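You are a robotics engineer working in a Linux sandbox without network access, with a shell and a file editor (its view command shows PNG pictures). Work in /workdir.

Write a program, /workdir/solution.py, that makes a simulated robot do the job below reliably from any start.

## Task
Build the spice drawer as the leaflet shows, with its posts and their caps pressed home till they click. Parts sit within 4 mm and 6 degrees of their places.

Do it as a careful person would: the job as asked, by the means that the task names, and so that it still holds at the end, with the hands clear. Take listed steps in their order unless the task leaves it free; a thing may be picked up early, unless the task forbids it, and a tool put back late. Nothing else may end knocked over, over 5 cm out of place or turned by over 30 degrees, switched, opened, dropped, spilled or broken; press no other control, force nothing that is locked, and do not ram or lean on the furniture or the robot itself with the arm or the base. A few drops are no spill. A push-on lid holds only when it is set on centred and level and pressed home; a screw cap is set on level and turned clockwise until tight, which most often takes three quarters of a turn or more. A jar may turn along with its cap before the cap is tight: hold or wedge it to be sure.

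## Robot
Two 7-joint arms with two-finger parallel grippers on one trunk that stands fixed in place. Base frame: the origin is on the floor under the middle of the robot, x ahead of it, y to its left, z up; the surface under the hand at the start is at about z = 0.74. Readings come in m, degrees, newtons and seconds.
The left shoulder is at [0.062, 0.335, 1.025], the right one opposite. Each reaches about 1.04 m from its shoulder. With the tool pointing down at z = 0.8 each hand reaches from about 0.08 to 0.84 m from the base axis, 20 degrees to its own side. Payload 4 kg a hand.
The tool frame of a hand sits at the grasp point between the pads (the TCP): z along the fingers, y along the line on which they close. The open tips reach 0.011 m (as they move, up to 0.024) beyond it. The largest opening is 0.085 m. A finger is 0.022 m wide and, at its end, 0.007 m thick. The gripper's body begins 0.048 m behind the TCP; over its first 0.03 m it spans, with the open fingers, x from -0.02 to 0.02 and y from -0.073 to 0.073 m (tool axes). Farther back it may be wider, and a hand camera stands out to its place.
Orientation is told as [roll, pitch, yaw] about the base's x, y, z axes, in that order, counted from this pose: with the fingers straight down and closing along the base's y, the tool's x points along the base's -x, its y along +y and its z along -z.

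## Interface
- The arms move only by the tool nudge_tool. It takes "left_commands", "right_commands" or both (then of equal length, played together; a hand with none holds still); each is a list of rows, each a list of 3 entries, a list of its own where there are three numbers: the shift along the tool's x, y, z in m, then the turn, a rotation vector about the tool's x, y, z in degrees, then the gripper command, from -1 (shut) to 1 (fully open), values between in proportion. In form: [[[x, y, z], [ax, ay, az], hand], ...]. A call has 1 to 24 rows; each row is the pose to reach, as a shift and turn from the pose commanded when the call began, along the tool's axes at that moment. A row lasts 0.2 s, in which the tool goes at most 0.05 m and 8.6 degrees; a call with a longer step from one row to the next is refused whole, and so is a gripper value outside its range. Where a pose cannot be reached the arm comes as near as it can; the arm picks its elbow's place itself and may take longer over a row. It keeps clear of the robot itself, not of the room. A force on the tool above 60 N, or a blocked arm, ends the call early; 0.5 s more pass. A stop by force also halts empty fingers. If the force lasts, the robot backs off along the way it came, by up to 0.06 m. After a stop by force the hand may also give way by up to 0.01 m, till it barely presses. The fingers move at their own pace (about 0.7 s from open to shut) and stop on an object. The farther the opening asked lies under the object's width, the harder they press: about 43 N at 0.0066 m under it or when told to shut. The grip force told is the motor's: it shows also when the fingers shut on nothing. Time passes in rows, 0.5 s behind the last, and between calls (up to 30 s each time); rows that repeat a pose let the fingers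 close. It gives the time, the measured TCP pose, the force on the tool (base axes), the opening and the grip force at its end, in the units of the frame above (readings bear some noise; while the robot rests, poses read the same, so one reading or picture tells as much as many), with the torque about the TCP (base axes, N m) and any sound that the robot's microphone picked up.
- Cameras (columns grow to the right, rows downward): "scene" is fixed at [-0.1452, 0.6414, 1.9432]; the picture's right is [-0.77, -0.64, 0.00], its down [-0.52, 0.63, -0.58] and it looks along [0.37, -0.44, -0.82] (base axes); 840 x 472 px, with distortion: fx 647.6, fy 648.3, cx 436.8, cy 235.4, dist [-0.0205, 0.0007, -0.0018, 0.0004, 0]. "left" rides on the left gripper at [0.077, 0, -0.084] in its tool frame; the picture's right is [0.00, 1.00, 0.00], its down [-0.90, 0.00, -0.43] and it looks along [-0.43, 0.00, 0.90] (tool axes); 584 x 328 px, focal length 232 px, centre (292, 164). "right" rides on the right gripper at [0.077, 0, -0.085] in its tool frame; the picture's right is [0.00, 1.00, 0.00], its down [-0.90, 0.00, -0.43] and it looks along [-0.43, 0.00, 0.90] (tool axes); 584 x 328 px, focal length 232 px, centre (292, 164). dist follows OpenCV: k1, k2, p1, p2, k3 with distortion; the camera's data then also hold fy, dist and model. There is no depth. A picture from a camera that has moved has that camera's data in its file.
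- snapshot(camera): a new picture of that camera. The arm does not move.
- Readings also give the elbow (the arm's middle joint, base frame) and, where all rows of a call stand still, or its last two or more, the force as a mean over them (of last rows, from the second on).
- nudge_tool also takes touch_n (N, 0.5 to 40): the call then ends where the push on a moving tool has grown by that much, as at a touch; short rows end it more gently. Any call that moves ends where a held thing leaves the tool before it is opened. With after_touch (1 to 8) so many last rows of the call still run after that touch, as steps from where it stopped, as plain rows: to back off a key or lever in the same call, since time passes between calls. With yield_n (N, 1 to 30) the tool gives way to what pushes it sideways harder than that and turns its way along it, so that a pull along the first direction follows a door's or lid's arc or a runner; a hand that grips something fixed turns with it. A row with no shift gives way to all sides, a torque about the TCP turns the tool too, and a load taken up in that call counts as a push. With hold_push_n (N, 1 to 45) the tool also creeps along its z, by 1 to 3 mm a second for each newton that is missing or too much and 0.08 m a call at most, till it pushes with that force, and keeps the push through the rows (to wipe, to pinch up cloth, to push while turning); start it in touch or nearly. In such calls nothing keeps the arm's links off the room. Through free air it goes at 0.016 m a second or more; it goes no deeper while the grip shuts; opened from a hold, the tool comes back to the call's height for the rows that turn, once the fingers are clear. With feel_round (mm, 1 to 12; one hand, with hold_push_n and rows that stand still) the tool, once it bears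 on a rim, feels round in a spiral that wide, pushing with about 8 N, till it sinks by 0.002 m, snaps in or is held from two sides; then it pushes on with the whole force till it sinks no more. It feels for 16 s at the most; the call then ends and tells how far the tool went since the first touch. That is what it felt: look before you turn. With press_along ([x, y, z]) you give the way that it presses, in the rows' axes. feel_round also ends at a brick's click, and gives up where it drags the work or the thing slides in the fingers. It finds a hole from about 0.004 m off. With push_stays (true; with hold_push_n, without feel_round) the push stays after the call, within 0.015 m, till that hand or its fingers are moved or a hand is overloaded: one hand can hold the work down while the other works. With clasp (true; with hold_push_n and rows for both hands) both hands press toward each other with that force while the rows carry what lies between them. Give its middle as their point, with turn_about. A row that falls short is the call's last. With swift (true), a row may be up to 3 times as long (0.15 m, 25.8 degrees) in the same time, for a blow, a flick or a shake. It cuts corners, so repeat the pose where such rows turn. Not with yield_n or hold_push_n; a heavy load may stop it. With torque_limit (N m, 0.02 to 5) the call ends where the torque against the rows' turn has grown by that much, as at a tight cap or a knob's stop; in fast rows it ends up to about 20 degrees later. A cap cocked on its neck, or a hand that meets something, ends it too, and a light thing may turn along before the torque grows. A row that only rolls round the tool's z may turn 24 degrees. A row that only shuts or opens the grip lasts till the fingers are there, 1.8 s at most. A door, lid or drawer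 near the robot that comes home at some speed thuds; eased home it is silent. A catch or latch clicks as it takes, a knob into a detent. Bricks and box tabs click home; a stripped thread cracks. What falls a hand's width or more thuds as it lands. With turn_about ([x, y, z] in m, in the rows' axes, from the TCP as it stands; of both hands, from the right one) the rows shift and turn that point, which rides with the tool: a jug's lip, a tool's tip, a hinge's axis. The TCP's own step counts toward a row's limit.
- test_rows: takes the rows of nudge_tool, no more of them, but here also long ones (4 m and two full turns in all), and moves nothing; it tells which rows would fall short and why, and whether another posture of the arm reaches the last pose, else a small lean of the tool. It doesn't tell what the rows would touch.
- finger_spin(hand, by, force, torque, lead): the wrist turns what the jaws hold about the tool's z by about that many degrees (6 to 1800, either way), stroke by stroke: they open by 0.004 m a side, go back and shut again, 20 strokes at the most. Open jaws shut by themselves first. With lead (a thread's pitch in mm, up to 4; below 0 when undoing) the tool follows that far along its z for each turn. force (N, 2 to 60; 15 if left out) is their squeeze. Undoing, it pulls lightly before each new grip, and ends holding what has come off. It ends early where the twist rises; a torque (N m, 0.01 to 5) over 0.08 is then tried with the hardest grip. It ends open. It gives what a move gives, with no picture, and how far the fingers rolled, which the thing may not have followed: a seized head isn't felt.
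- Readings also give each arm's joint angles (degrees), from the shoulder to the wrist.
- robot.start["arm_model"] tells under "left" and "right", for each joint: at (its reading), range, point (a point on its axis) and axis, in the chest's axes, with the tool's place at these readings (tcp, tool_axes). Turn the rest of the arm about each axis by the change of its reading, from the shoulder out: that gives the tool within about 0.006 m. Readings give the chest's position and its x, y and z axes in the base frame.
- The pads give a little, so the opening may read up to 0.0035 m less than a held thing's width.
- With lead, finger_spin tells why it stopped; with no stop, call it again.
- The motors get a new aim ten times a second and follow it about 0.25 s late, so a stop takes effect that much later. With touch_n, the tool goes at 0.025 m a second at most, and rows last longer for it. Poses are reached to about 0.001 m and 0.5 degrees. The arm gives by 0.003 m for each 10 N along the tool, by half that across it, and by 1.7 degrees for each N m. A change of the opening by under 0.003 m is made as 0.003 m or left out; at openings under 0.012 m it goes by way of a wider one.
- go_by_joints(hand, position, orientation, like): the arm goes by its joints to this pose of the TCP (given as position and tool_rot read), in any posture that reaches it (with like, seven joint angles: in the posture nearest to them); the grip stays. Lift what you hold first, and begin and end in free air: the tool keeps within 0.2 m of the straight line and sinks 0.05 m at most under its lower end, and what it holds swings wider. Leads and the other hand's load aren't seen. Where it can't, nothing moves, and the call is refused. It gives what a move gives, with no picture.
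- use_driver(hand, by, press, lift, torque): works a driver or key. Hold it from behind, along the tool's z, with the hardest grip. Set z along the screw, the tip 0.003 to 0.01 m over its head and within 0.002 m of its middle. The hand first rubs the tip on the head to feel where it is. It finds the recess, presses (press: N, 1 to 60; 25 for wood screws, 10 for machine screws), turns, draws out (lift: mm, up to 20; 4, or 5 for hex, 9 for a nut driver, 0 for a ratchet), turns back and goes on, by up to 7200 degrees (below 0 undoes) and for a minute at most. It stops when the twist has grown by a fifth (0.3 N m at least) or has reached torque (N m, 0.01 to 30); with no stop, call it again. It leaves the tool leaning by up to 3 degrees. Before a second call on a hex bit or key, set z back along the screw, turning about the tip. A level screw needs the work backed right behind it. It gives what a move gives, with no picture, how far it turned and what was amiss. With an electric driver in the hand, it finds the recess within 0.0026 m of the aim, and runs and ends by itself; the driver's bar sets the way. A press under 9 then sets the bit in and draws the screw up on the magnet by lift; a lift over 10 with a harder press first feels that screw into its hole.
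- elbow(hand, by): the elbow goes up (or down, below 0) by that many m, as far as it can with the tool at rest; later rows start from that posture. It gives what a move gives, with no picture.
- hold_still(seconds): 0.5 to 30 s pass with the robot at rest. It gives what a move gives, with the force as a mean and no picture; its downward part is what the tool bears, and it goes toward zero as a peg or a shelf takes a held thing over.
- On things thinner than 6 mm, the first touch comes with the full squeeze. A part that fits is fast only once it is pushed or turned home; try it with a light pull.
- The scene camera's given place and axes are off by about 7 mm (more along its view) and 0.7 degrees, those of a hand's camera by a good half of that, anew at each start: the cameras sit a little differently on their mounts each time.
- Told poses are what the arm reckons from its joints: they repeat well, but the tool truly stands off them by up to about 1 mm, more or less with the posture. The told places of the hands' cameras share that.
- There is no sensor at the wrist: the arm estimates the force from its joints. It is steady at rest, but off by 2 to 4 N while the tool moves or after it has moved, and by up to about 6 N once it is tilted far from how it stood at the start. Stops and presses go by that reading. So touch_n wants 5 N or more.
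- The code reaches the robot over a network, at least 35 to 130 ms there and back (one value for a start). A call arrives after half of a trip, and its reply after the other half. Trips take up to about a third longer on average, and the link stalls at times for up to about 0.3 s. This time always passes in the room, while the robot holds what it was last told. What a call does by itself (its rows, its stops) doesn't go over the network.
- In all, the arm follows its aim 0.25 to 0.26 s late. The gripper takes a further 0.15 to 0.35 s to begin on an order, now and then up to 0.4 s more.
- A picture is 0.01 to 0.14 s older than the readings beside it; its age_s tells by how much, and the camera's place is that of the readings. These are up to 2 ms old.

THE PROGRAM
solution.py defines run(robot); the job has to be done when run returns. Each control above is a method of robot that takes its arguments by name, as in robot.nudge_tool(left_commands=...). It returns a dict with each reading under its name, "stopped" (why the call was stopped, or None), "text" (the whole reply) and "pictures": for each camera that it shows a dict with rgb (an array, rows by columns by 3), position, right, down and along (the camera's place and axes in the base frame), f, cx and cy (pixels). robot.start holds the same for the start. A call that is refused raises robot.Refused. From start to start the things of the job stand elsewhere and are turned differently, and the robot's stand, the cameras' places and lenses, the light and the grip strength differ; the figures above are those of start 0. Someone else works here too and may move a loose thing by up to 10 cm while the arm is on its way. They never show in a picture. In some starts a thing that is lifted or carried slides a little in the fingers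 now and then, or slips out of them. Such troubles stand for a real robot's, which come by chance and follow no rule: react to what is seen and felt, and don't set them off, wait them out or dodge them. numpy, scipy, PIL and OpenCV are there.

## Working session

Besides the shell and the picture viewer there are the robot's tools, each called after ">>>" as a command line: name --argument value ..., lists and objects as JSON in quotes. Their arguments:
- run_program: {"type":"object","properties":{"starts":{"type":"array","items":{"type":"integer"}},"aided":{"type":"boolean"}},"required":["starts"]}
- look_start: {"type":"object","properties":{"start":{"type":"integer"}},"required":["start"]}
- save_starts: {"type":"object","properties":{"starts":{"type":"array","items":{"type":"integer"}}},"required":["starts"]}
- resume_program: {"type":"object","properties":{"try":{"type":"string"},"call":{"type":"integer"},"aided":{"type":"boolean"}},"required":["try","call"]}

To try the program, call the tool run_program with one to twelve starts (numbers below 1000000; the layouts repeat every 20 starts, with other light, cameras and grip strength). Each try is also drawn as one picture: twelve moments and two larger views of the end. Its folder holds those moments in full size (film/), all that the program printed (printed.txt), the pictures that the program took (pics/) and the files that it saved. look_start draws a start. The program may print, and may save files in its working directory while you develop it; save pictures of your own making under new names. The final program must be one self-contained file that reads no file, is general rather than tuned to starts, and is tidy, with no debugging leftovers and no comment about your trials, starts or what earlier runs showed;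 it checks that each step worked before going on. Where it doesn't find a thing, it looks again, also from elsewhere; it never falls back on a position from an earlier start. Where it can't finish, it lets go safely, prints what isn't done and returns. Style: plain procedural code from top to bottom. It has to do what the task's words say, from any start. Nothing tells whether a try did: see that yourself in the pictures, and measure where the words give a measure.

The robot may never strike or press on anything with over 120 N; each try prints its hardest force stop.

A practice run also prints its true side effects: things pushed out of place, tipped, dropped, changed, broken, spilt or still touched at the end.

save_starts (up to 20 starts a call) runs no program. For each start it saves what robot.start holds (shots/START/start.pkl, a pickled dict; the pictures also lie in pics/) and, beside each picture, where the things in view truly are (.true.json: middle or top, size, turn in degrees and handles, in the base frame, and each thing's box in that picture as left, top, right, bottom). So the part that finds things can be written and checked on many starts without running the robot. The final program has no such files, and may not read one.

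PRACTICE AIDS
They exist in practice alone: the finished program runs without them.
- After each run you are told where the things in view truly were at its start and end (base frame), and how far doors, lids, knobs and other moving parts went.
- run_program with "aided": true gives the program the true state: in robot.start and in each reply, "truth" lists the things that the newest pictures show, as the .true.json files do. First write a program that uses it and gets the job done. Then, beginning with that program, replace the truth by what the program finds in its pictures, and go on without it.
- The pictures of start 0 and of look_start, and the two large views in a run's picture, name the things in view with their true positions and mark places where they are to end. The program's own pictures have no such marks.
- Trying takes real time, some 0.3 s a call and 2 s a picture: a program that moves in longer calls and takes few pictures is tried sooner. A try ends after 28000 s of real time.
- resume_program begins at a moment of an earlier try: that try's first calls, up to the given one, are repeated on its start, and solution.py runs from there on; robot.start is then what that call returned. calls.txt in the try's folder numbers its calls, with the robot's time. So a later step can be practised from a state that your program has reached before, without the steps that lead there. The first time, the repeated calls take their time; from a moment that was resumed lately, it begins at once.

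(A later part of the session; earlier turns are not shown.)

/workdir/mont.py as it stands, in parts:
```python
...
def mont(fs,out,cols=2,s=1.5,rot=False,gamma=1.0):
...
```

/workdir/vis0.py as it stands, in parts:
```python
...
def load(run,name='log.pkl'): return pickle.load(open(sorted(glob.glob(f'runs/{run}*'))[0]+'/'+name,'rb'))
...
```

```bash
cd /workdir && cat build.py && cat src/a_models.py
```

```text
import sys,glob
s=''.join(open(f).read() for f in sorted(glob.glob('src/[a-y]_*.py')))
open('core.py','w').write(s)
for t in sys.argv[1:]: s+='\n\n'+open(t).read()
open('solution.py','w').write(s)
"""Build the spice drawer of the leaflet.

Both hand cameras are calibrated on the drawer's bottom, the parts are found by fitting
their edges to the pictures, and each part is looked at again before it is gripped, in the
fingers, and in its place. Poses are 4x4 matrices in the base frame, in metres.
"""
from itertools import product
from types import SimpleNamespace

import cv2
import numpy as np
from scipy.spatial.transform import Rotation

MM = 0.001
HANDS = ("left", "right")
OTHER = {"left": "right", "right": "left"}
SIDE = {"left": 1, "right": -1}

world = SimpleNamespace()  # all that is known about the robot and the table; filled by run


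# ---------------------------------------------------------------- poses


def pose(position=(0, 0, 0), turn=(0, 0, 0)):
    """A pose from a position and a rotation vector in degrees."""
    result = np.eye(4)
    result[:3, :3] = Rotation.from_rotvec(np.array(turn, float), degrees=True).as_matrix()
    result[:3, 3] = position
    return result


def flat_pose(x, y, z, yaw=0.0):
    return pose((x, y, z), (0, 0, yaw))


def tool_pose(position, heading, tilt):
    """The camera sits on the side of heading; the fingers lean that way by tilt."""
    result = pose(position, (0, 0, heading)) @ pose(turn=(0, -tilt, 0))
    return result @ np.diag([1.0, -1.0, -1.0, 1.0])


def shifted(start, shift):
    result = start.copy()
    result[:3, 3] += shift
    return result


def raised(start, height):
    return shifted(start, (0, 0, height))


def inverse(of):
    return np.linalg.inv(of)


def transform(by, points):
    return points @ by[:3, :3].T + by[:3, 3]


def turn_of(matrix):
    return Rotation.from_matrix(matrix[:3, :3]).as_rotvec(degrees=True)


def yaw_of(matrix):
    return np.degrees(np.arctan2(matrix[1, 0], matrix[0, 0]))


def gap_between(first, second):
    """Distance and angle between two poses."""
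    step = inverse(first) @ second
    return np.linalg.norm(step[:3, 3]), np.linalg.norm(turn_of(step))


# ---------------------------------------------------------------- shapes
# A shape is a set of boxes (low corner, high corner) and points along its edges. A part's
# frame has x along its length and z up, with the origin in the middle of its seat.


def box(x, y, z):
    """A box from three spans in mm; a single number is a half width."""
    spans = [(-span, span) if np.isscalar(span) else sorted(span) for span in (x, y, z)]
    return np.array(spans, float).T * MM


def box_distance(points, boxes):
    """Signed distance of each point to each box."""
    beyond = np.maximum(boxes[:, 0] - points[:, None], points[:, None] - boxes[:, 1])
    return np.linalg.norm(np.maximum(beyond, 0), axis=2) + np.minimum(beyond.max(axis=2), 0)


def box_edges(boxes, count):
    """Points on all edges of the boxes, and the edges' directions."""
    points, directions = [], []
    for corners, axis, first, second in product(boxes, range(3), (0, 1), (0, 1)):
        shares = count(corners[1, axis] - corners[0, axis])
        line = np.empty((len(shares), 3))
        line[:, axis] = corners[0, axis] + shares * (corners[1, axis] - corners[0, axis])
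        line[:, axis - 1] = corners[first, axis - 1]
        line[:, axis - 2] = corners[second, axis - 2]
        points.append(line)
        directions.append(np.tile(np.eye(3)[axis], (len(line), 1)))
    return np.vstack(points), np.vstack(directions)


def shares_for_seeing(length):
    count = int(np.ceil(1.2 * np.sqrt(length / MM)))
    return (np.arange(count) + 1) / (count + 1)


def shares_for_touching(length):
    return np.linspace(0, 1, int(length / (5 * MM)) + 2)


def make_shape(boxes, hull=None, plain=(), holes=()):
    """Boxes give edges and hide things, plain ones only hide; the hull is what can be hit."""
    boxes = np.array(boxes)
    solid = np.array([*boxes, *plain])
    points, directions = box_edges(boxes, shares_for_seeing)
    across = np.roll(directions, 1, axis=1), np.roll(directions, 2, axis=1)
    filled = sum(box_distance(points + 0.2 * MM * (a * across[0] + b * across[1]), solid).min(1) < 0
                 for a, b in product((-1, 1), repeat=2))
    points, directions = points[filled == 1], directions[filled == 1]
    if holes:
        rims, rim_directions = box_edges(holes, shares_for_seeing)
        top = rims[:, 2] > -0.1 * MM
        points = np.vstack([points, rims[top]])
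        directions = np.vstack([directions, rim_directions[top]])
    hull = solid if hull is None else np.array(hull)
    return SimpleNamespace(boxes=solid, points=points, directions=directions, hull=hull,
                           outline=box_edges(hull, shares_for_touching)[0],
                           low=hull[:, 0].min(0), high=hull[:, 1].max(0))


HOLE_X, HOLE_Y, PITCH = 136, 86, 65
CORNERS = list(product((-1, 1), repeat=2))
RIBS = [box((x + 3 * side, x + 7.5 * side), (3, 8), (0, 61))
        for x in (-PITCH, 0, PITCH) for side in (-1, 1)]
RIB_HULLS = [box((x - 7.5, x + 7.5), (3, 8), (0, 62)) for x in (-PITCH, 0, PITCH)]
LONG_WALL = box(130, 3, (0, 66))
HANDLE = box(38, (-23, -3), (32, 42))

SHAPES = {
    "bottom": make_shape(
        [box(152, 102, (-16, 0))],
        holes=[box((a * HOLE_X - 6.35, a * HOLE_X + 6.35), (b * HOLE_Y - 6.35, b * HOLE_Y + 6.35),
                   (-14, 0)) for a, b in CORNERS]),
    "post": make_shape(
        [box((3.6 * a, 12 * a), (3.6 * b, 12 * b), (0, 90.5)) for a, b in CORNERS]
        + [box(6, 6, (-11, 0))],
        plain=[box(2.8, 2.8, (0, 92))], hull=[box(12, 12, (0, 92)), box(6, 6, (-12, 0))]),
    "front": make_shape([LONG_WALL, *RIBS], hull=[LONG_WALL, *RIB_HULLS, HANDLE]),
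    "back": make_shape([LONG_WALL, *RIBS], hull=[LONG_WALL, *RIB_HULLS]),
    "side": make_shape([box(80, 3, (0, 66))]),
    "short divider": make_shape(
        [box((3, 82), 2.5, (0, 58)), box((-82, -3), 2.5, (0, 58)), box(3, 2.5, (0, 29))],
        hull=[box(82, 2.5, (0, 58))]),
    "long divider": make_shape(
        [box(131.5, 2.5, (29, 58))]
        + [box((a * start, a * end), 2.5, (0, 29))
           for a in (-1, 1) for start, end in ((3, PITCH - 3), (PITCH + 3, 131.5))],
        hull=[box(131.5, 2.5, (0, 58))]),
    "long rail": make_shape(
        [box(122, 7, (0, 14)), box((122, 130), 3, (0, 14)), box((-130, -122), 3, (0, 14))]),
    "short rail": make_shape(
        [box(72, 7, (0, 14)), box((72, 80), 3, (0, 14)), box((-80, -72), 3, (0, 14))]),
    "cap": make_shape([box(15.35, 15.35, (0, 12))]),
}

FINGER_HALF_WIDTH = 11 * MM
CAMERA_IN_TOOL = np.array([77, 0, -85]) * MM
CAMERA_VIEW = np.array([-0.43, 0, 0.903])


def finger_reach(opening):
    """How far the finger tips reach beyond the TCP."""
    return np.sqrt((57 * MM) ** 2 - (opening / 2 - 5.5 * MM) ** 2) - 32.7 * MM


def hand_boxes(opening):
    """The hand in its tool frame; the first two boxes are the pads."""
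    half, tip = opening / 2 / MM, finger_reach(opening) / MM
    fingers = [(11, half, half + 7, tip, tip - 38),
               (12, half + 2, half + 13, tip - 6, tip - 38),
               (18, half, half + 31, tip - 39, tip - 58),
               (20, 0.3 * half + 2, 0.7 * half + 46, tip - 56, tip - 75),
               (20, 0, 0.3 * half + 63, tip - 72, -100)]
    return np.array(
        [box(width, (side * inner, side * outer), (low, high))
         for width, inner, outer, low, high in fingers for side in (-1, 1)]
        + [box(20, 42, (-100, -48)), box(39, 42, (-200, -98)), box((-61, -30), 18, (-119, -79)),
           box((58, 108), 22, (-116, -80)), box((30, 100), 46, (-170, -105))])
```

```bash
cd /workdir && cat src/b_arm.py && cat src/c_vision.py && cat ex2.py
```

```text
# ---------------------------------------------------------------- the arms

TOOL_AT_ZERO = np.diag([-1.0, 1.0, -1.0])
JOINT_SIGNS = {"left": np.array([-1, 1, 1, 1, 1, 1, 1]), "right": np.array([1, 1, -1, 1, -1, 1, -1])}
JOINT_LOW = np.array([-150, 5, -150, 10, -150, 15, -162])
JOINT_HIGH = np.array([150, 115, 150, 141, 150, 112, 162])
SWIVELS = np.arange(-20, 81, 10)
WIDE_OPEN = 85 * MM
SHUT = 0.0


class Trouble(Exception):
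    """A step did not go as planned; the caller looks again and tries anew."""


def take_reply(reply):
    world.reading = reply
    world.clicked = world.clicked or any(
        "heard" in line and ("snap" in line or "click" in line) for line in reply["text"].split("\n"))
    return reply


def measured(hand):
    result = np.eye(4)
    turn = Rotation.from_euler("xyz", world.reading[hand + "_tool_rot"], degrees=True)
    result[:3, :3] = turn.as_matrix() @ TOOL_AT_ZERO
    result[:3, 3] = world.reading[hand + "_position"]
    return result


def opening_of(hand):
    return world.reading[hand + "_gripper_width"]


def force_on(hand):
    return np.array(world.reading[hand + "_force"])


def arm_geometry(start, hand):
    """Shoulder, and the lengths of upper arm, forearm and hand."""
    model = start["arm_model"][hand]
    points = np.array([*model["point"], model["tcp"]])
    shoulder = np.array(start["chest position"]) + [points[0, 0], points[0, 1], points[1, 2]]
    return shoulder, np.linalg.norm(points[[3, 5, 7]] - points[[1, 3, 5]], axis=1)


def postures(hand, tool):
    """Joint angles for a tool pose at several places of the elbow, and how strained each is."""
    shoulder, (upper, fore, palm) = world.arms[hand]
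    axis = tool[:3, 3] - palm * tool[:3, 2] - shoulder
    span = np.linalg.norm(axis)
    if not 0.26 < span < upper + fore - 0.006:
        return np.zeros((1, 7)), np.array([np.inf])
    axis /= span
    along = (upper ** 2 - fore ** 2 + span ** 2) / (2 * span)
    up = np.array([0, 0, 1]) - axis * axis[2]
    up /= np.linalg.norm(up)
    swivel = np.radians(SWIVELS)[:, None]
    elbow = along * axis + np.sqrt(upper ** 2 - along ** 2) * (
        np.cos(swivel) * up + np.sin(swivel) * np.cross(up, axis) * SIDE[hand])
    links = elbow / upper, (span * axis - elbow) / fore
    hinge = np.cross(*links)
    hinge /= np.linalg.norm(hinge, axis=1, keepdims=True)
    frames = [np.stack([np.cross(hinge, link), hinge, link], axis=2) for link in links]
    wrist = frames[1].transpose(0, 2, 1) @ tool[:3, :3] @ np.diag([-1, -1, 1])
    bend = np.degrees(np.arccos((links[0] * links[1]).sum(1)))
    joints = np.column_stack([ball_angles(frames[0]), bend, ball_angles(wrist)])
    excess = np.maximum(JOINT_LOW - joints, joints - JOINT_HIGH)
    strain = ((SWIVELS - 25) / 60) ** 2 + ((np.maximum(excess + 20, 0) / 20) ** 2).sum(1)
    return joints * JOINT_SIGNS[hand], np.where(excess.max(1) > 0, np.inf, strain)


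def ball_angles(frames):
    """The z-y-z angles of rotation matrices."""
    return np.degrees(np.column_stack([np.arctan2(frames[:, 1, 2], frames[:, 0, 2]),
                                       np.arccos(np.clip(frames[:, 2, 2], -1, 1)),
                                       np.arctan2(frames[:, 2, 1], -frames[:, 2, 0])]))


def strain_at(hand, tool):
    return postures(hand, tool)[1].min()


def follow(hand, path, touch=None):
    """Run the tool through these poses. Tells whether it went all the way."""
    grip = float(np.clip(2 * world.asked[hand] / WIDE_OPEN - 1, -1, 1))
    options = {"touch_n": touch} if touch else {}
    for first in range(0, len(path), 24):
        start, poses = world.aim[hand], path[first:first + 24]
        steps = [inverse(start) @ goal for goal in poses]
        rows = [[step[:3, 3].tolist(), turn_of(step).tolist(), grip] for step in steps]
        reply = take_reply(world.robot.nudge_tool(**{hand + "_commands": rows}, **options))
        if "on the row's line" in (reply["stopped"] or ""):
            line = poses[-1][:3, 3] - start[:3, 3]
            share = (measured(hand)[:3, 3] - start[:3, 3]) @ line / max(line @ line, 1e-12)
            world.aim[hand] = shifted(poses[-1], (share - 1) * line)
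            return False
        if reply["stopped"] or "out of reach" in reply["text"]:
            world.aim[hand] = measured(hand)
            return False
        world.aim[hand] = poses[-1]
    return True


def line_to(start, goal, step):
    distance, angle = gap_between(start, goal)
    count = max(1, int(np.ceil(max(distance / step, angle / 7.5))))
    turn = turn_of(inverse(start) @ goal)
    return [shifted(start @ pose(turn=turn * share), (goal[:3, 3] - start[:3, 3]) * share)
            for share in np.arange(1, count + 1) / count]


def move(hand, goal, step=0.035, touch=None):
    return follow(hand, line_to(world.aim[hand], goal, step), touch)


def set_fingers(hand, opening):
    world.asked[hand] = opening
    follow(hand, [world.aim[hand]])


def go_by_joints(hand, goal, joints):
    turn = Rotation.from_matrix(goal[:3, :3] @ TOOL_AT_ZERO).as_euler("xyz", degrees=True)
    try:
        reply = take_reply(world.robot.go_by_joints(
            hand=hand, position=goal[:3, 3].tolist(), orientation=turn.tolist(), like=joints.tolist()))
    except world.robot.Refused:
        return False
    world.aim[hand] = measured(hand) if reply["stopped"] else goal
    return not reply["stopped"]


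# ---------------------------------------------------------------- pictures


def edge_field(rgb):
    """For each pixel, an edge's normal as (cos, sin) of twice its angle, scaled by its clarity."""
    smooth = cv2.GaussianBlur(np.log(rgb + 25), (0, 0), 0.7)
    across = cv2.Sobel(smooth, cv2.CV_32F, 1, 0) / 8
    down = cv2.Sobel(smooth, cv2.CV_32F, 0, 1) / 8
    xx, xy, yy = (across * across).sum(2), (across * down).sum(2), (down * down).sum(2)
    floor = max(10 * np.median(xx + yy), 0.025 ** 2)
    return np.dstack([xx - yy, 2 * xy]) / (xx + yy + floor)[..., None]


def make_view(hand, picture):
    told = np.eye(4)
    axes = np.column_stack([picture["right"], picture["down"], picture["along"]])
    told[:3, :3], told[:3, 3] = Rotation.from_matrix(axes).as_matrix(), picture["position"]
    rgb = np.asarray(picture["rgb"], np.float32)
    return SimpleNamespace(
        hand=hand, told=told, focal=picture["f"], centre=np.array([picture["cx"], picture["cy"]]) - 0.5,
        rgb=rgb, edges=edge_field(rgb), tool=measured(hand),
        hands=[(measured(each), hand_boxes(opening_of(each))[:11 if each == hand else None])
               for each in HANDS])


def take_view(hand):
    return make_view(hand, world.robot.snapshot(camera=hand)["pictures"][hand])


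def camera_of(view):
    return view.told @ world.camera_fix[view.hand]


def project(view, points):
    """Pixels of points, and their depths."""
    local = transform(inverse(camera_of(view)), points)
    depth = np.maximum(local[:, 2], MM)
    return local[:, :2] / depth[:, None] * view.focal + view.centre, depth


def sample(image, pixels, interpolation=cv2.INTER_LINEAR):
    return cv2.remap(image, pixels.astype(np.float32), None, interpolation)


def in_picture(view, pixels, margin=3):
    height, width = view.rgb.shape[:2]
    return ((pixels > margin) & (pixels < [width - 1 - margin, height - 1 - margin])).all(-1)


def hidden(view, points, blockers):
    """Which points lie behind one of the blockers (pose, boxes) or behind a hand."""
    result = np.zeros(len(points), bool)
    for place, boxes in [*blockers, *view.hands]:
        into = inverse(place)
        start = transform(into, points)
        ray = transform(into, camera_of(view)[:3, 3]) - start + 1e-9
        low = (boxes[:, 0] + 0.1 * MM - start[:, None]) / ray[:, None]
        high = (boxes[:, 1] - 0.1 * MM - start[:, None]) / ray[:, None]
        enter, leave = np.minimum(low, high).max(2), np.maximum(low, high).min(2)
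        result |= ((enter < leave) & (leave > 0.004) & (enter < 1)).any(1)
    return result


def visible_edges(view, bodies, blockers):
    """The edge points of the bodies (shape, pose) that the view shows, with their directions."""
    points = np.vstack([transform(place, shape.points) for shape, place in bodies])
    directions = np.vstack([shape.directions @ place[:3, :3].T for shape, place in bodies])
    rays = points - camera_of(view)[:3, 3]
    rays /= np.linalg.norm(rays, axis=1, keepdims=True)
    pixels, depth = project(view, points)
    keep = in_picture(view, pixels) & (depth > 0.02) & (np.abs((rays * directions).sum(1)) < 0.985)
    points, directions = points[keep], directions[keep]
    keep = ~hidden(view, points, [*blockers, *((place, shape.boxes) for shape, place in bodies)])
    return points[keep], directions[keep]


def edge_geometry(view, points, directions, frame):
    """Pixels and normals of edge points, and how the pixels follow a small move of the frame."""
    pixels, depth = project(view, points)
    axes = camera_of(view)[:3, :3].T
    slope = (pixels - view.centre) / view.focal
    follow_point = (axes[:2] - slope[:, :, None] * axes[2]) * (view.focal / depth)[:, None, None]
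    tangents = np.einsum("nij,nj->ni", follow_point, directions)
    tangents /= np.linalg.norm(tangents, axis=1, keepdims=True)
    by_shift = follow_point @ frame[:3, :3]
    by_turn = np.cross(transform(inverse(frame), points)[:, None], by_shift) * np.pi / 180
    return pixels, tangents[:, ::-1] * [1, -1], np.concatenate([by_shift, by_turn], axis=2)


def edge_support(view, pixels, normals):
    """How clearly the picture has an edge with that normal there, from -1 to 1."""
    field = sample(view.edges, pixels)
    return (field[..., 0] * (normals[:, 0] ** 2 - normals[:, 1] ** 2)
            + field[..., 1] * 2 * normals[:, 0] * normals[:, 1])


def edge_offsets(view, pixels, normals, radius):
    """How far along its normal the nearest clear edge lies from each pixel, and a weight."""
    steps = np.arange(-radius - 1, radius + 1.01, 0.5)
    line = pixels[:, None] + steps[:, None] * normals[:, None]
    tangents = (normals[:, ::-1] * [1, -1])[:, None]
    profile = sum(sample(view.rgb, line + side * tangents, cv2.INTER_CUBIC) for side in (-1, 0, 1))
    slope = np.linalg.norm(profile[:, 2:] - profile[:, :-2], axis=2)
    before, here, after = slope[:, :-2], slope[:, 1:-1], slope[:, 2:]
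    support = edge_support(view, line[:, 2:-2].transpose(1, 0, 2), normals).T
    merit = (here >= before) & (here >= after)
    merit = merit * np.maximum(support, 0) * np.exp(-0.5 * (steps[2:-2] / radius) ** 2) * here ** 0.5
    rows, best = np.arange(len(pixels)), merit.argmax(1)
    before, here, after = before[rows, best], here[rows, best], after[rows, best]
    offsets = steps[2:-2][best] + 0.25 * (before - after) / np.minimum(before - 2 * here + after, -1e-6)
    return np.clip(offsets, -radius, radius), np.maximum(support[rows, best], 0) * (merit[rows, best] > 0)


def moved_by(frame, step):
    """The motion in the base frame that moves frame by step (shift and turn along its axes)."""
    return frame @ pose(step[:3], step[3:]) @ inverse(frame)


def sweep(bodies, frame, views, blockers, spans):
    """The step of the frame, within the spans, that puts most edge points on edges."""
    seen = [(view, *visible_edges(view, bodies, blockers)) for view in views]
    seen = [(view, *edge_geometry(view, points, directions, frame))
            for view, points, directions in seen if len(points)]
    if not seen:
        return np.zeros(6)
    pace = np.sqrt(np.vstack([(jacobian ** 2).sum(1) for *_, jacobian in seen]).mean(0))
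    counts = np.ceil(np.array(spans) * pace / 1.2)
    while np.prod(2 * counts + 1) > 12000:
        counts = np.ceil(counts * 0.9 - 0.3 * (counts > 1))
    axes = [np.linspace(-span, span, int(2 * count + 1)) for span, count in zip(spans, counts)]
    steps = np.stack(np.meshgrid(*axes), axis=-1).reshape(-1, 6).astype(np.float32)
    total = 0
    for view, pixels, normals, jacobian in seen:
        shifts = (steps @ jacobian.reshape(-1, 6).T.astype(np.float32)).reshape(len(steps), -1, 2)
        total = total + edge_support(view, shifts + pixels.astype(np.float32), normals).sum(1)
    remoteness = ((steps / np.maximum(spans, 1e-9)) ** 2).sum(1)
    return steps[np.argmax(total * (1 - 0.02 * remoteness))].astype(float)


def fit(bodies, frame, views, blockers, spans, spread):
    """Move the bodies together so that their edges match the views.

    The frame is first searched within the spans, then refined in all six directions, held
    by spread. Returns the motion, the share of edge points on edges, their number, and the
    uncertainty left in each direction.
    """
    first = sweep(bodies, frame, views, blockers, spans) if any(spans) else np.zeros(6)
    motion = moved_by(frame, first)
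    bodies, frame = [(shape, motion @ place) for shape, place in bodies], motion @ frame
    seen = [(view, *visible_edges(view, bodies, blockers)) for view in views]
    seen = [entry for entry in seen if len(entry[1])]
    if not seen:
        return SimpleNamespace(motion=motion, share=0.0, count=0, doubt=np.array(spread))
    stiffness, step = np.diag(1 / np.array(spread) ** 2), np.zeros(6)
    for radius in (2.5, 2, 1.5, 1.5, 1.5):
        matrix, vector, hits, now = stiffness.copy(), -stiffness @ step, [], moved_by(frame, step)
        for view, points, directions in seen:
            pixels, normals, jacobian = edge_geometry(
                view, transform(now, points), directions @ now[:3, :3].T, now @ frame)
            offsets, weights = edge_offsets(view, pixels, normals, radius)
            hits.append((weights > 0.25) & (np.abs(offsets) < 0.9))
            weights = weights / (1 + (offsets / (0.35 * radius)) ** 2)
            rows = np.einsum("ni,nij->nj", normals, jacobian)
            matrix += rows.T @ (rows * weights[:, None])
            vector += rows.T @ (offsets * weights)
        step = step + np.linalg.solve(matrix, vector)
    hits = np.concatenate(hits)
    return SimpleNamespace(motion=moved_by(frame, step) @ motion, share=hits.mean(), count=len(hits),
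                           doubt=np.sqrt(np.diag(np.linalg.inv(matrix))))


def fit_camera(hand, views, bottom):
    """Find how the camera sits on its mount, together with the pose of the bottom it sees."""
    shape = SHAPES["bottom"]
    stiffness = np.diag(1 / np.array([6 * MM] * 3 + [0.7] * 3 + [50 * MM] * 3 + [1, 1, 10]) ** 2)
    for radius in (10, 8, 6, 4, 3, 2, 1.5, 1.5, 1.5):
        fix = world.camera_fix[hand]
        matrix, hits = stiffness.copy(), []
        vector = -stiffness @ np.concatenate([fix[:3, 3], turn_of(fix), np.zeros(6)])
        for view in views:
            points, directions = visible_edges(view, [(shape, bottom)], [])
            top = transform(inverse(bottom), points)[:, 2] > -0.1 * MM
            if not top.any():
                continue
            pixels, normals, by_bottom = edge_geometry(view, points[top], directions[top], bottom)
            by_camera = -edge_geometry(view, points[top], directions[top], camera_of(view))[2]
            offsets, weights = edge_offsets(view, pixels, normals, radius)
            hits.append((weights > 0.25) & (np.abs(offsets) < 0.6))
            weights = weights / (1 + (offsets / (0.3 * radius)) ** 2)
            rows = np.einsum("ni,nij->nj", normals, np.concatenate([by_camera, by_bottom], axis=2))
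            matrix += rows.T @ (rows * weights[:, None])
            vector += rows.T @ (offsets * weights)
        step = np.linalg.solve(matrix, vector)
        world.camera_fix[hand] = fix @ pose(step[:3], step[3:6])
        bottom = bottom @ pose(step[6:9], step[9:])
    return bottom, np.concatenate(hits).mean() if hits else 0.0
import pickle
def run(robot):
    world.robot=robot; world.reading=robot.start; world.clicked=False
    world.aim={h:measured(h) for h in HANDS}; world.asked={h:WIDE_OPEN for h in HANDS}
    world.arms={h:arm_geometry(robot.start,h) for h in HANDS}
    b=[t for t in robot.start['truth'] if t['name']=='drawer bottom'][0]
    c=np.array(b['centre'])+[0,0,0.008]
    log=[]
    def visit(h,T,tag):
        while strain_at(h,T)>3 and T[0,3]>0.3: T=shifted(T,(-0.02,0,0))
        q,s=postures(h,T)
        ok=go_by_joints(h,T,q[s.argmin()])
        if not ok: print('fail',h,T[:3,3],s.min())
        if tag: log.append(dict(hand=h,tag=tag,pic=robot.snapshot(camera=h)['pictures'][h],read={k:v for k,v in world.reading.items() if k!='pictures'}))
    def aim(d,hd,t):
        T=tool_pose((0,0,0),hd,t)
        return shifted(T,c-T[:3,:3]@(CAMERA_IN_TOOL+CAMERA_VIEW*d))
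    visit('left',tool_pose((0.4,0.42,1.03),180,0),None)
    for h in ('right','left'):
        s=-SIDE[h]
        visit(h,tool_pose((0.45,-0.05*s,1.02),180,0),'first')
        for d,hd,t in [(0.3,180,0),(0.3,120,0),(0.33,80,40),(0.3,40,10),(0.32,0,45),(0.28,-20,20)]:
            visit(h,aim(d,hd*s,t),'cal')
        for dx,dy,hd,t in [(-0.12,0.12,20,15),(0.08,0.2,50,20),(-0.1,0.3,80,15),(0.08,0.38,90,10),(-0.08,0.48,110,0),(0.1,0.54,130,0)]:
            visit(h,tool_pose((c[0]+dx,c[1]-s*dy,1.0),hd*s,t),'survey')
        visit(h,tool_pose((0.4,-0.42*s,1.03),130*s,0),None)
    pickle.dump(dict(log=log,start={k:v for k,v in robot.start.items()}),open('log.pkl','wb'))
```

```bash
cd /workdir && cat vis0.py mont.py && sed -i 's/make_shape(\[box(15.35, 15.35, (0, 12))\])/make_shape([box(15.35, 15.35, (0, 14))])/' src/a_models.py && python3 build.py ex2.py && python3 -c "
import pickle
d=pickle.load(open('runs/009_start0/log.pkl','rb'))
for e in d['log'][:3]: print(e['hand'],e['tag'],e['pic'].keys(),e['read'].keys())
print(d['start'].keys())
for t in d['start']['truth']: print(t)
print(d['log'][0]['read']['text'])
"; ls start0 start0/pics; ls runs
```

```text
import numpy as np, cv2, pickle, glob
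from scipy.spatial.transform import Rotation as Rot
from scipy.optimize import least_squares
np.set_printoptions(precision=3,suppress=True,linewidth=170)
def load(run,name='log.pkl'): return pickle.load(open(sorted(glob.glob(f'runs/{run}*'))[0]+'/'+name,'rb'))
def T6(v):
    T=np.eye(4); T[:3,:3]=Rot.from_rotvec(v[3:]).as_matrix(); T[:3,3]=v[:3]; return T
def Tz(x,y,z,yaw): return T6([x,y,z,0,0,np.radians(yaw)])
def told(pic):
    T=np.eye(4); T[:3,:3]=Rot.from_matrix(np.column_stack([pic['right'],pic['down'],pic['along']])).as_matrix(); T[:3,3]=pic['position']; return T
def ap(T,p): return p@T[:3,:3].T+T[:3,3]
def proj(T,pic,p):
    q=(p-T[:3,3])@T[:3,:3]
    return q[:,:2]/np.maximum(q[:,2:],1e-3)*pic['f']+[pic['cx']-0.5,pic['cy']-0.5]
def rect(cx,cy,z,a,b):
    c=[(cx-a,cy-b,z),(cx+a,cy-b,z),(cx+a,cy+b,z),(cx-a,cy+b,z)]
    return [(c[i],c[(i+1)%4]) for i in range(4)]
def sample(segs,ns):
    P=[];D=[]
    for (a,b),n in zip(segs,ns):
        a=np.array(a);b=np.array(b)
        t=(np.arange(n)+1)/(n+1)
        P.append(a+np.outer(t,b-a)); D.append(np.tile((b-a)/np.linalg.norm(b-a),(n,1)))
    return np.vstack(P),np.vstack(D)
def find(img,uv,nrm,r):
    s=np.arange(-r-1,r+1.01,0.5)
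    tan=np.c_[-nrm[:,1],nrm[:,0]]
    prof=0
    for k in (-1,0,1):
        m=(uv[:,None]+s[None,:,None]*nrm[:,None]+k*tan[:,None]).astype(np.float32)
        prof=prof+cv2.remap(img,m[...,0],m[...,1],cv2.INTER_CUBIC,borderMode=cv2.BORDER_REPLICATE)/3
    g=np.linalg.norm(prof[:,2:]-prof[:,:-2],axis=2); s=s[1:-1]
    w=g[:,1:-1]*np.exp(-0.5*(s[1:-1]/r)**2)*((g[:,1:-1]>=g[:,2:])&(g[:,1:-1]>=g[:,:-2]))
    i=w.argmax(1)+1; k=np.arange(len(i))
    a,b,c=g[k,i-1],g[k,i],g[k,i+1]
    off=s[i]+0.25*(a-c)/np.minimum(a-2*b+c,-1e-6)
    return off,w.max(1)
import json
def fpic(path):
    d=json.load(open(path.replace('.png','.json'))); d['rgb']=cv2.imread(path)[:,:,::-1].copy(); return d
def rectify(pic,cal,o,u,v,w,h,res=0.1,grid=5,gamma=0.7):
    """plane through o, picture's right u, up v; half sizes in mm"""
    T=told(pic)@T6(cal)
    a=np.arange(-w,w+1e-6,res); b=np.arange(h,-h-1e-6,-res)
    P=np.array(o)+1e-3*(a[None,:,None]*np.array(u)+b[:,None,None]*np.array(v))
    m=proj(T,pic,P.reshape(-1,3)).reshape(len(b),len(a),2).astype(np.float32)
    im=cv2.remap(pic['rgb'],m[...,0],m[...,1],cv2.INTER_CUBIC)[:,:,::-1]
    im=np.ascontiguousarray((255*(im/255.)**gamma).astype(np.uint8))
    if grid:
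        for g in np.arange(-(w//grid)*grid,w+.1,grid):
            x=int(round((g+w)/res)); 
            for k in np.arange(-(h//grid)*grid,h+.1,grid): cv2.circle(im,(x,int(round((h-k)/res))),1,(0,255,0),-1)
            if round(g/grid)%2==0: cv2.putText(im,'%d'%g,(x-8,12),0,0.4,(0,255,255),1)
        for k in np.arange(-(h//grid)*grid,h+.1,grid):
            if round(k/grid)%2==0: cv2.putText(im,'%d'%k,(0,int(round((h-k)/res))+4),0,0.4,(0,255,255),1)
    return im
def tile(ims,out,cols=3):
    H=max(i.shape[0] for i in ims);W=max(i.shape[1] for i in ims)
    ims=[np.pad(i,((0,H-i.shape[0]+2),(0,W-i.shape[1]+2),(0,0))) for i in ims]
    while len(ims)%cols: ims.append(ims[0]*0)
    cv2.imwrite(out,np.vstack([np.hstack(ims[k:k+cols]) for k in range(0,len(ims),cols)]))
def cal0(h): return pickle.load(open(f'cal_0_{h}.pkl','rb'))
import cv2,glob,numpy as np,sys
def mont(fs,out,cols=2,s=1.5,rot=False,gamma=1.0):
    ims=[]
    for f in fs:
        im=cv2.imread(f)
        if rot: im=im[::-1,::-1]
        im=cv2.resize(im,None,fx=s,fy=s,interpolation=cv2.INTER_CUBIC)
        if gamma!=1: im=(255*(im/255.)**gamma).astype(np.uint8)
        cv2.putText(im,f.split('/')[-1][:-4],(5,18),0,0.6,(0,255,255),1)
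        ims.append(im)
    H=max(i.shape[0] for i in ims);W=max(i.shape[1] for i in ims)
    ims=[np.pad(i,((0,H-i.shape[0]),(0,W-i.shape[1]),(0,0))) for i in ims]
    while len(ims)%cols: ims.append(ims[0]*0)
    cv2.imwrite(out,np.vstack([np.hstack(ims[k:k+cols]) for k in range(0,len(ims),cols)]))
def pics(run,cam=''):
    d=sorted(glob.glob(f'runs/{run}*'))[0]
    return [f for f in sorted(glob.glob(d+f'/pics/*{cam}.png')) if not f.split('/')[-1].startswith('000_')]
right first dict_keys(['position', 'right', 'down', 'along', 'f', 'cx', 'cy', 'age_s', 'rgb']) dict_keys(['stopped', 'text', 'time', 'left_position', 'left_tool_rot', 'left_force', 'left_moment', 'left_gripper_width', 'left_finger_force', 'left_joint angles', 'left_elbow', 'right_position', 'right_tool_rot', 'right_force', 'right_moment', 'right_gripper_width', 'right_finger_force', 'right_joint angles', 'right_elbow', 'chest position', 'chest axes', 'truth'])
right cal dict_keys(['position', 'right', 'down', 'along', 'f', 'cx', 'cy', 'age_s', 'rgb']) dict_keys(['stopped', 'text', 'time', 'left_position', 'left_tool_rot', 'left_force', 'left_moment', 'left_gripper_width', 'left_finger_force', 'left_joint angles', 'left_elbow', 'right_position', 'right_tool_rot', 'right_force', 'right_moment', 'right_gripper_width', 'right_finger_force', 'right_joint angles', 'right_elbow', 'chest position', 'chest axes', 'truth'])
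right cal dict_keys(['position', 'right', 'down', 'along', 'f', 'cx', 'cy', 'age_s', 'rgb']) dict_keys(['stopped', 'text', 'time', 'left_position', 'left_tool_rot', 'left_force', 'left_moment', 'left_gripper_width', 'left_finger_force', 'left_joint angles', 'left_elbow', 'right_position', 'right_tool_rot', 'right_force', 'right_moment', 'right_gripper_width', 'right_finger_force', 'right_joint angles', 'right_elbow', 'chest position', 'chest axes', 'truth'])
dict_keys(['stopped', 'text', 'time', 'left_position', 'left_tool_rot', 'left_force', 'left_moment', 'left_gripper_width', 'left_finger_force', 'left_joint angles', 'left_elbow', 'right_position', 'right_tool_rot', 'right_force', 'right_moment', 'right_gripper_width', 'right_finger_force', 'right_joint angles', 'right_elbow', 'chest position', 'chest axes', 'truth', 'pictures', 'arm_model'])
{'name': 'drawer bottom', 'centre': [0.485, 0.0, 0.751], 'size': [0.304, 0.204, 0.016], 'yaw': -90.0, 'tilt': 0, 'foot_top_z': [0.743, 0.759]}
{'name': 'drawer front', 'centre': [0.465, 0.218, 0.777], 'size': [0.26, 0.031, 0.066], 'yaw': 0.0, 'tilt': 0, 'foot_top_z': [0.744, 0.81]}
{'name': 'drawer back', 'centre': [0.465, 0.278, 0.777], 'size': [0.26, 0.011, 0.066], 'yaw': -180.0, 'tilt': 0, 'foot_top_z': [0.744, 0.81]}
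{'name': 'drawer side', 'centre': [0.545, -0.215, 0.777], 'size': [0.16, 0.006, 0.066], 'yaw': 0.0, 'tilt': 0, 'foot_top_z': [0.744, 0.81]}
{'name': 'long rail', 'centre': [0.43, 0.392, 0.747], 'size': [0.26, 0.014, 0.014], 'yaw': 0.0, 'tilt': 0, 'foot_top_z': [0.74, 0.754]}
{'name': 'short rail', 'centre': [0.323, 0.017, 0.747], 'size': [0.16, 0.014, 0.014], 'yaw': -99.0, 'tilt': 0, 'foot_top_z': [0.74, 0.754]}
{'name': 'drawer side', 'centre': [0.545, -0.26, 0.777], 'size': [0.16, 0.006, 0.066], 'yaw': 0.0, 'tilt': 0, 'foot_top_z': [0.744, 0.81]}
{'name': 'long rail', 'centre': [0.444, 0.482, 0.747], 'size': [0.26, 0.014, 0.014], 'yaw': 179.0, 'tilt': 0, 'foot_top_z': [0.74, 0.754]}
{'name': 'short rail', 'centre': [0.315, -0.273, 0.747], 'size': [0.16, 0.014, 0.014], 'yaw': 82.0, 'tilt': 0, 'foot_top_z': [0.74, 0.754]}
{'name': 'short divider', 'centre': [0.545, -0.305, 0.773], 'size': [0.164, 0.005, 0.058], 'yaw': 0.0, 'tilt': 0, 'foot_top_z': [0.744, 0.802]}
{'name': 'short divider', 'centre': [0.545, -0.35, 0.773], 'size': [0.164, 0.005, 0.058], 'yaw': 0.0, 'tilt': 0, 'foot_top_z': [0.744, 0.802]}
{'name': 'short divider', 'centre': [0.545, -0.395, 0.773], 'size': [0.164, 0.005, 0.058], 'yaw': 0.0, 'tilt': 0, 'foot_top_z': [0.744, 0.802]}
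{'name': 'long divider', 'centre': [0.465, 0.33, 0.773], 'size': [0.263, 0.005, 0.058], 'yaw': 0.0, 'tilt': 0, 'foot_top_z': [0.744, 0.802]}
{'name': 'corner post', 'centre': [0.405, -0.22, 0.796], 'size': [0.024, 0.024, 0.104], 'yaw': -90.0, 'tilt': 0, 'foot_top_z': [0.744, 0.848]}
{'name': 'corner post', 'centre': [0.405, -0.28, 0.796], 'size': [0.024, 0.024, 0.104], 'yaw': -90.0, 'tilt': 0, 'foot_top_z': [0.744, 0.848]}
{'name': 'corner post', 'centre': [0.405, -0.34, 0.796], 'size': [0.024, 0.024, 0.104], 'yaw': -90.0, 'tilt': 0, 'foot_top_z': [0.744, 0.848]}
time: 8.4
left_position: [0.4, 0.4204, 1.0297]
left_tool_rot: [0.0, 0.0, 0.0]
left_force: [-1.0, -0.6, -1.0]
left_moment: [0.08, -0.1, -0.03]
left_gripper_width: 0.0853
left_finger_force: 0.1
left_joint angles: [-70.4, 42.9, -100.4, 100.1, 42.0, 89.6, 146.1]
left_elbow: [0.1419, 0.6001, 1.337]
right_position: [0.4496, -0.0495, 1.0206]
right_tool_rot: [-0.1, 0.1, 0.0]
right_force: [-0.7, -0.5, 0.3]
right_moment: [-0.05, -0.17, -0.19]
right_gripper_width: 0.0853
right_finger_force: 0.0
right_joint angles: [12.7, 29.5, -38.0, 78.5, 18.1, 78.2, 129.2]
right_elbow: [0.26, -0.2922, 1.3929]
chest position: [0.0, -0.0001, 1.0248]
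chest axes: [[1.0, 0.0, 0.0], [0.0, 1.0, 0.0], [0.0, 0.0, 1.0]]
start0:
pics

start0/pics:
000_left.json
000_left.png
000_right.json
000_right.png
000_scene.json
000_scene.png
002_start1
003_start19
004_start0
005_start0
006_start0
007_start0
008_start0
009_start0
009_start21
009_start25
009_start26
009_start31
009_start38
```

```bash
cd /workdir && python3 -c "
from mont import *
fs=sorted(glob.glob('runs/009_start0/pics/*.png'))
print(fs)
r=[f for f in fs if 'right' in f and '/000_' not in f]
l=[f for f in fs if 'left' in f and '/000_' not in f]
mont(r,'v/a.png',cols=3,s=1.0)
mont(l,'v/b.png',cols=3,s=1.0)
"
```

```text
['runs/009_start0/pics/000_left.png', 'runs/009_start0/pics/000_right.png', 'runs/009_start0/pics/000_scene.png', 'runs/009_start0/pics/004_right.png', 'runs/009_start0/pics/006_right.png', 'runs/009_start0/pics/009_right.png', 'runs/009_start0/pics/011_right.png', 'runs/009_start0/pics/014_right.png', 'runs/009_start0/pics/017_right.png', 'runs/009_start0/pics/019_right.png', 'runs/009_start0/pics/022_right.png', 'runs/009_start0/pics/025_right.png', 'runs/009_start0/pics/027_right.png', 'runs/009_start0/pics/030_right.png', 'runs/009_start0/pics/032_right.png', 'runs/009_start0/pics/035_right.png', 'runs/009_start0/pics/039_left.png', 'runs/009_start0/pics/041_left.png', 'runs/009_start0/pics/044_left.png', 'runs/009_start0/pics/046_left.png', 'runs/009_start0/pics/049_left.png', 'runs/009_start0/pics/052_left.png', 'runs/009_start0/pics/054_left.png', 'runs/009_start0/pics/057_left.png', 'runs/009_start0/pics/060_left.png', 'runs/009_start0/pics/062_left.png', 'runs/009_start0/pics/065_left.png', 'runs/009_start0/pics/067_left.png', 'runs/009_start0/pics/070_left.png']
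```

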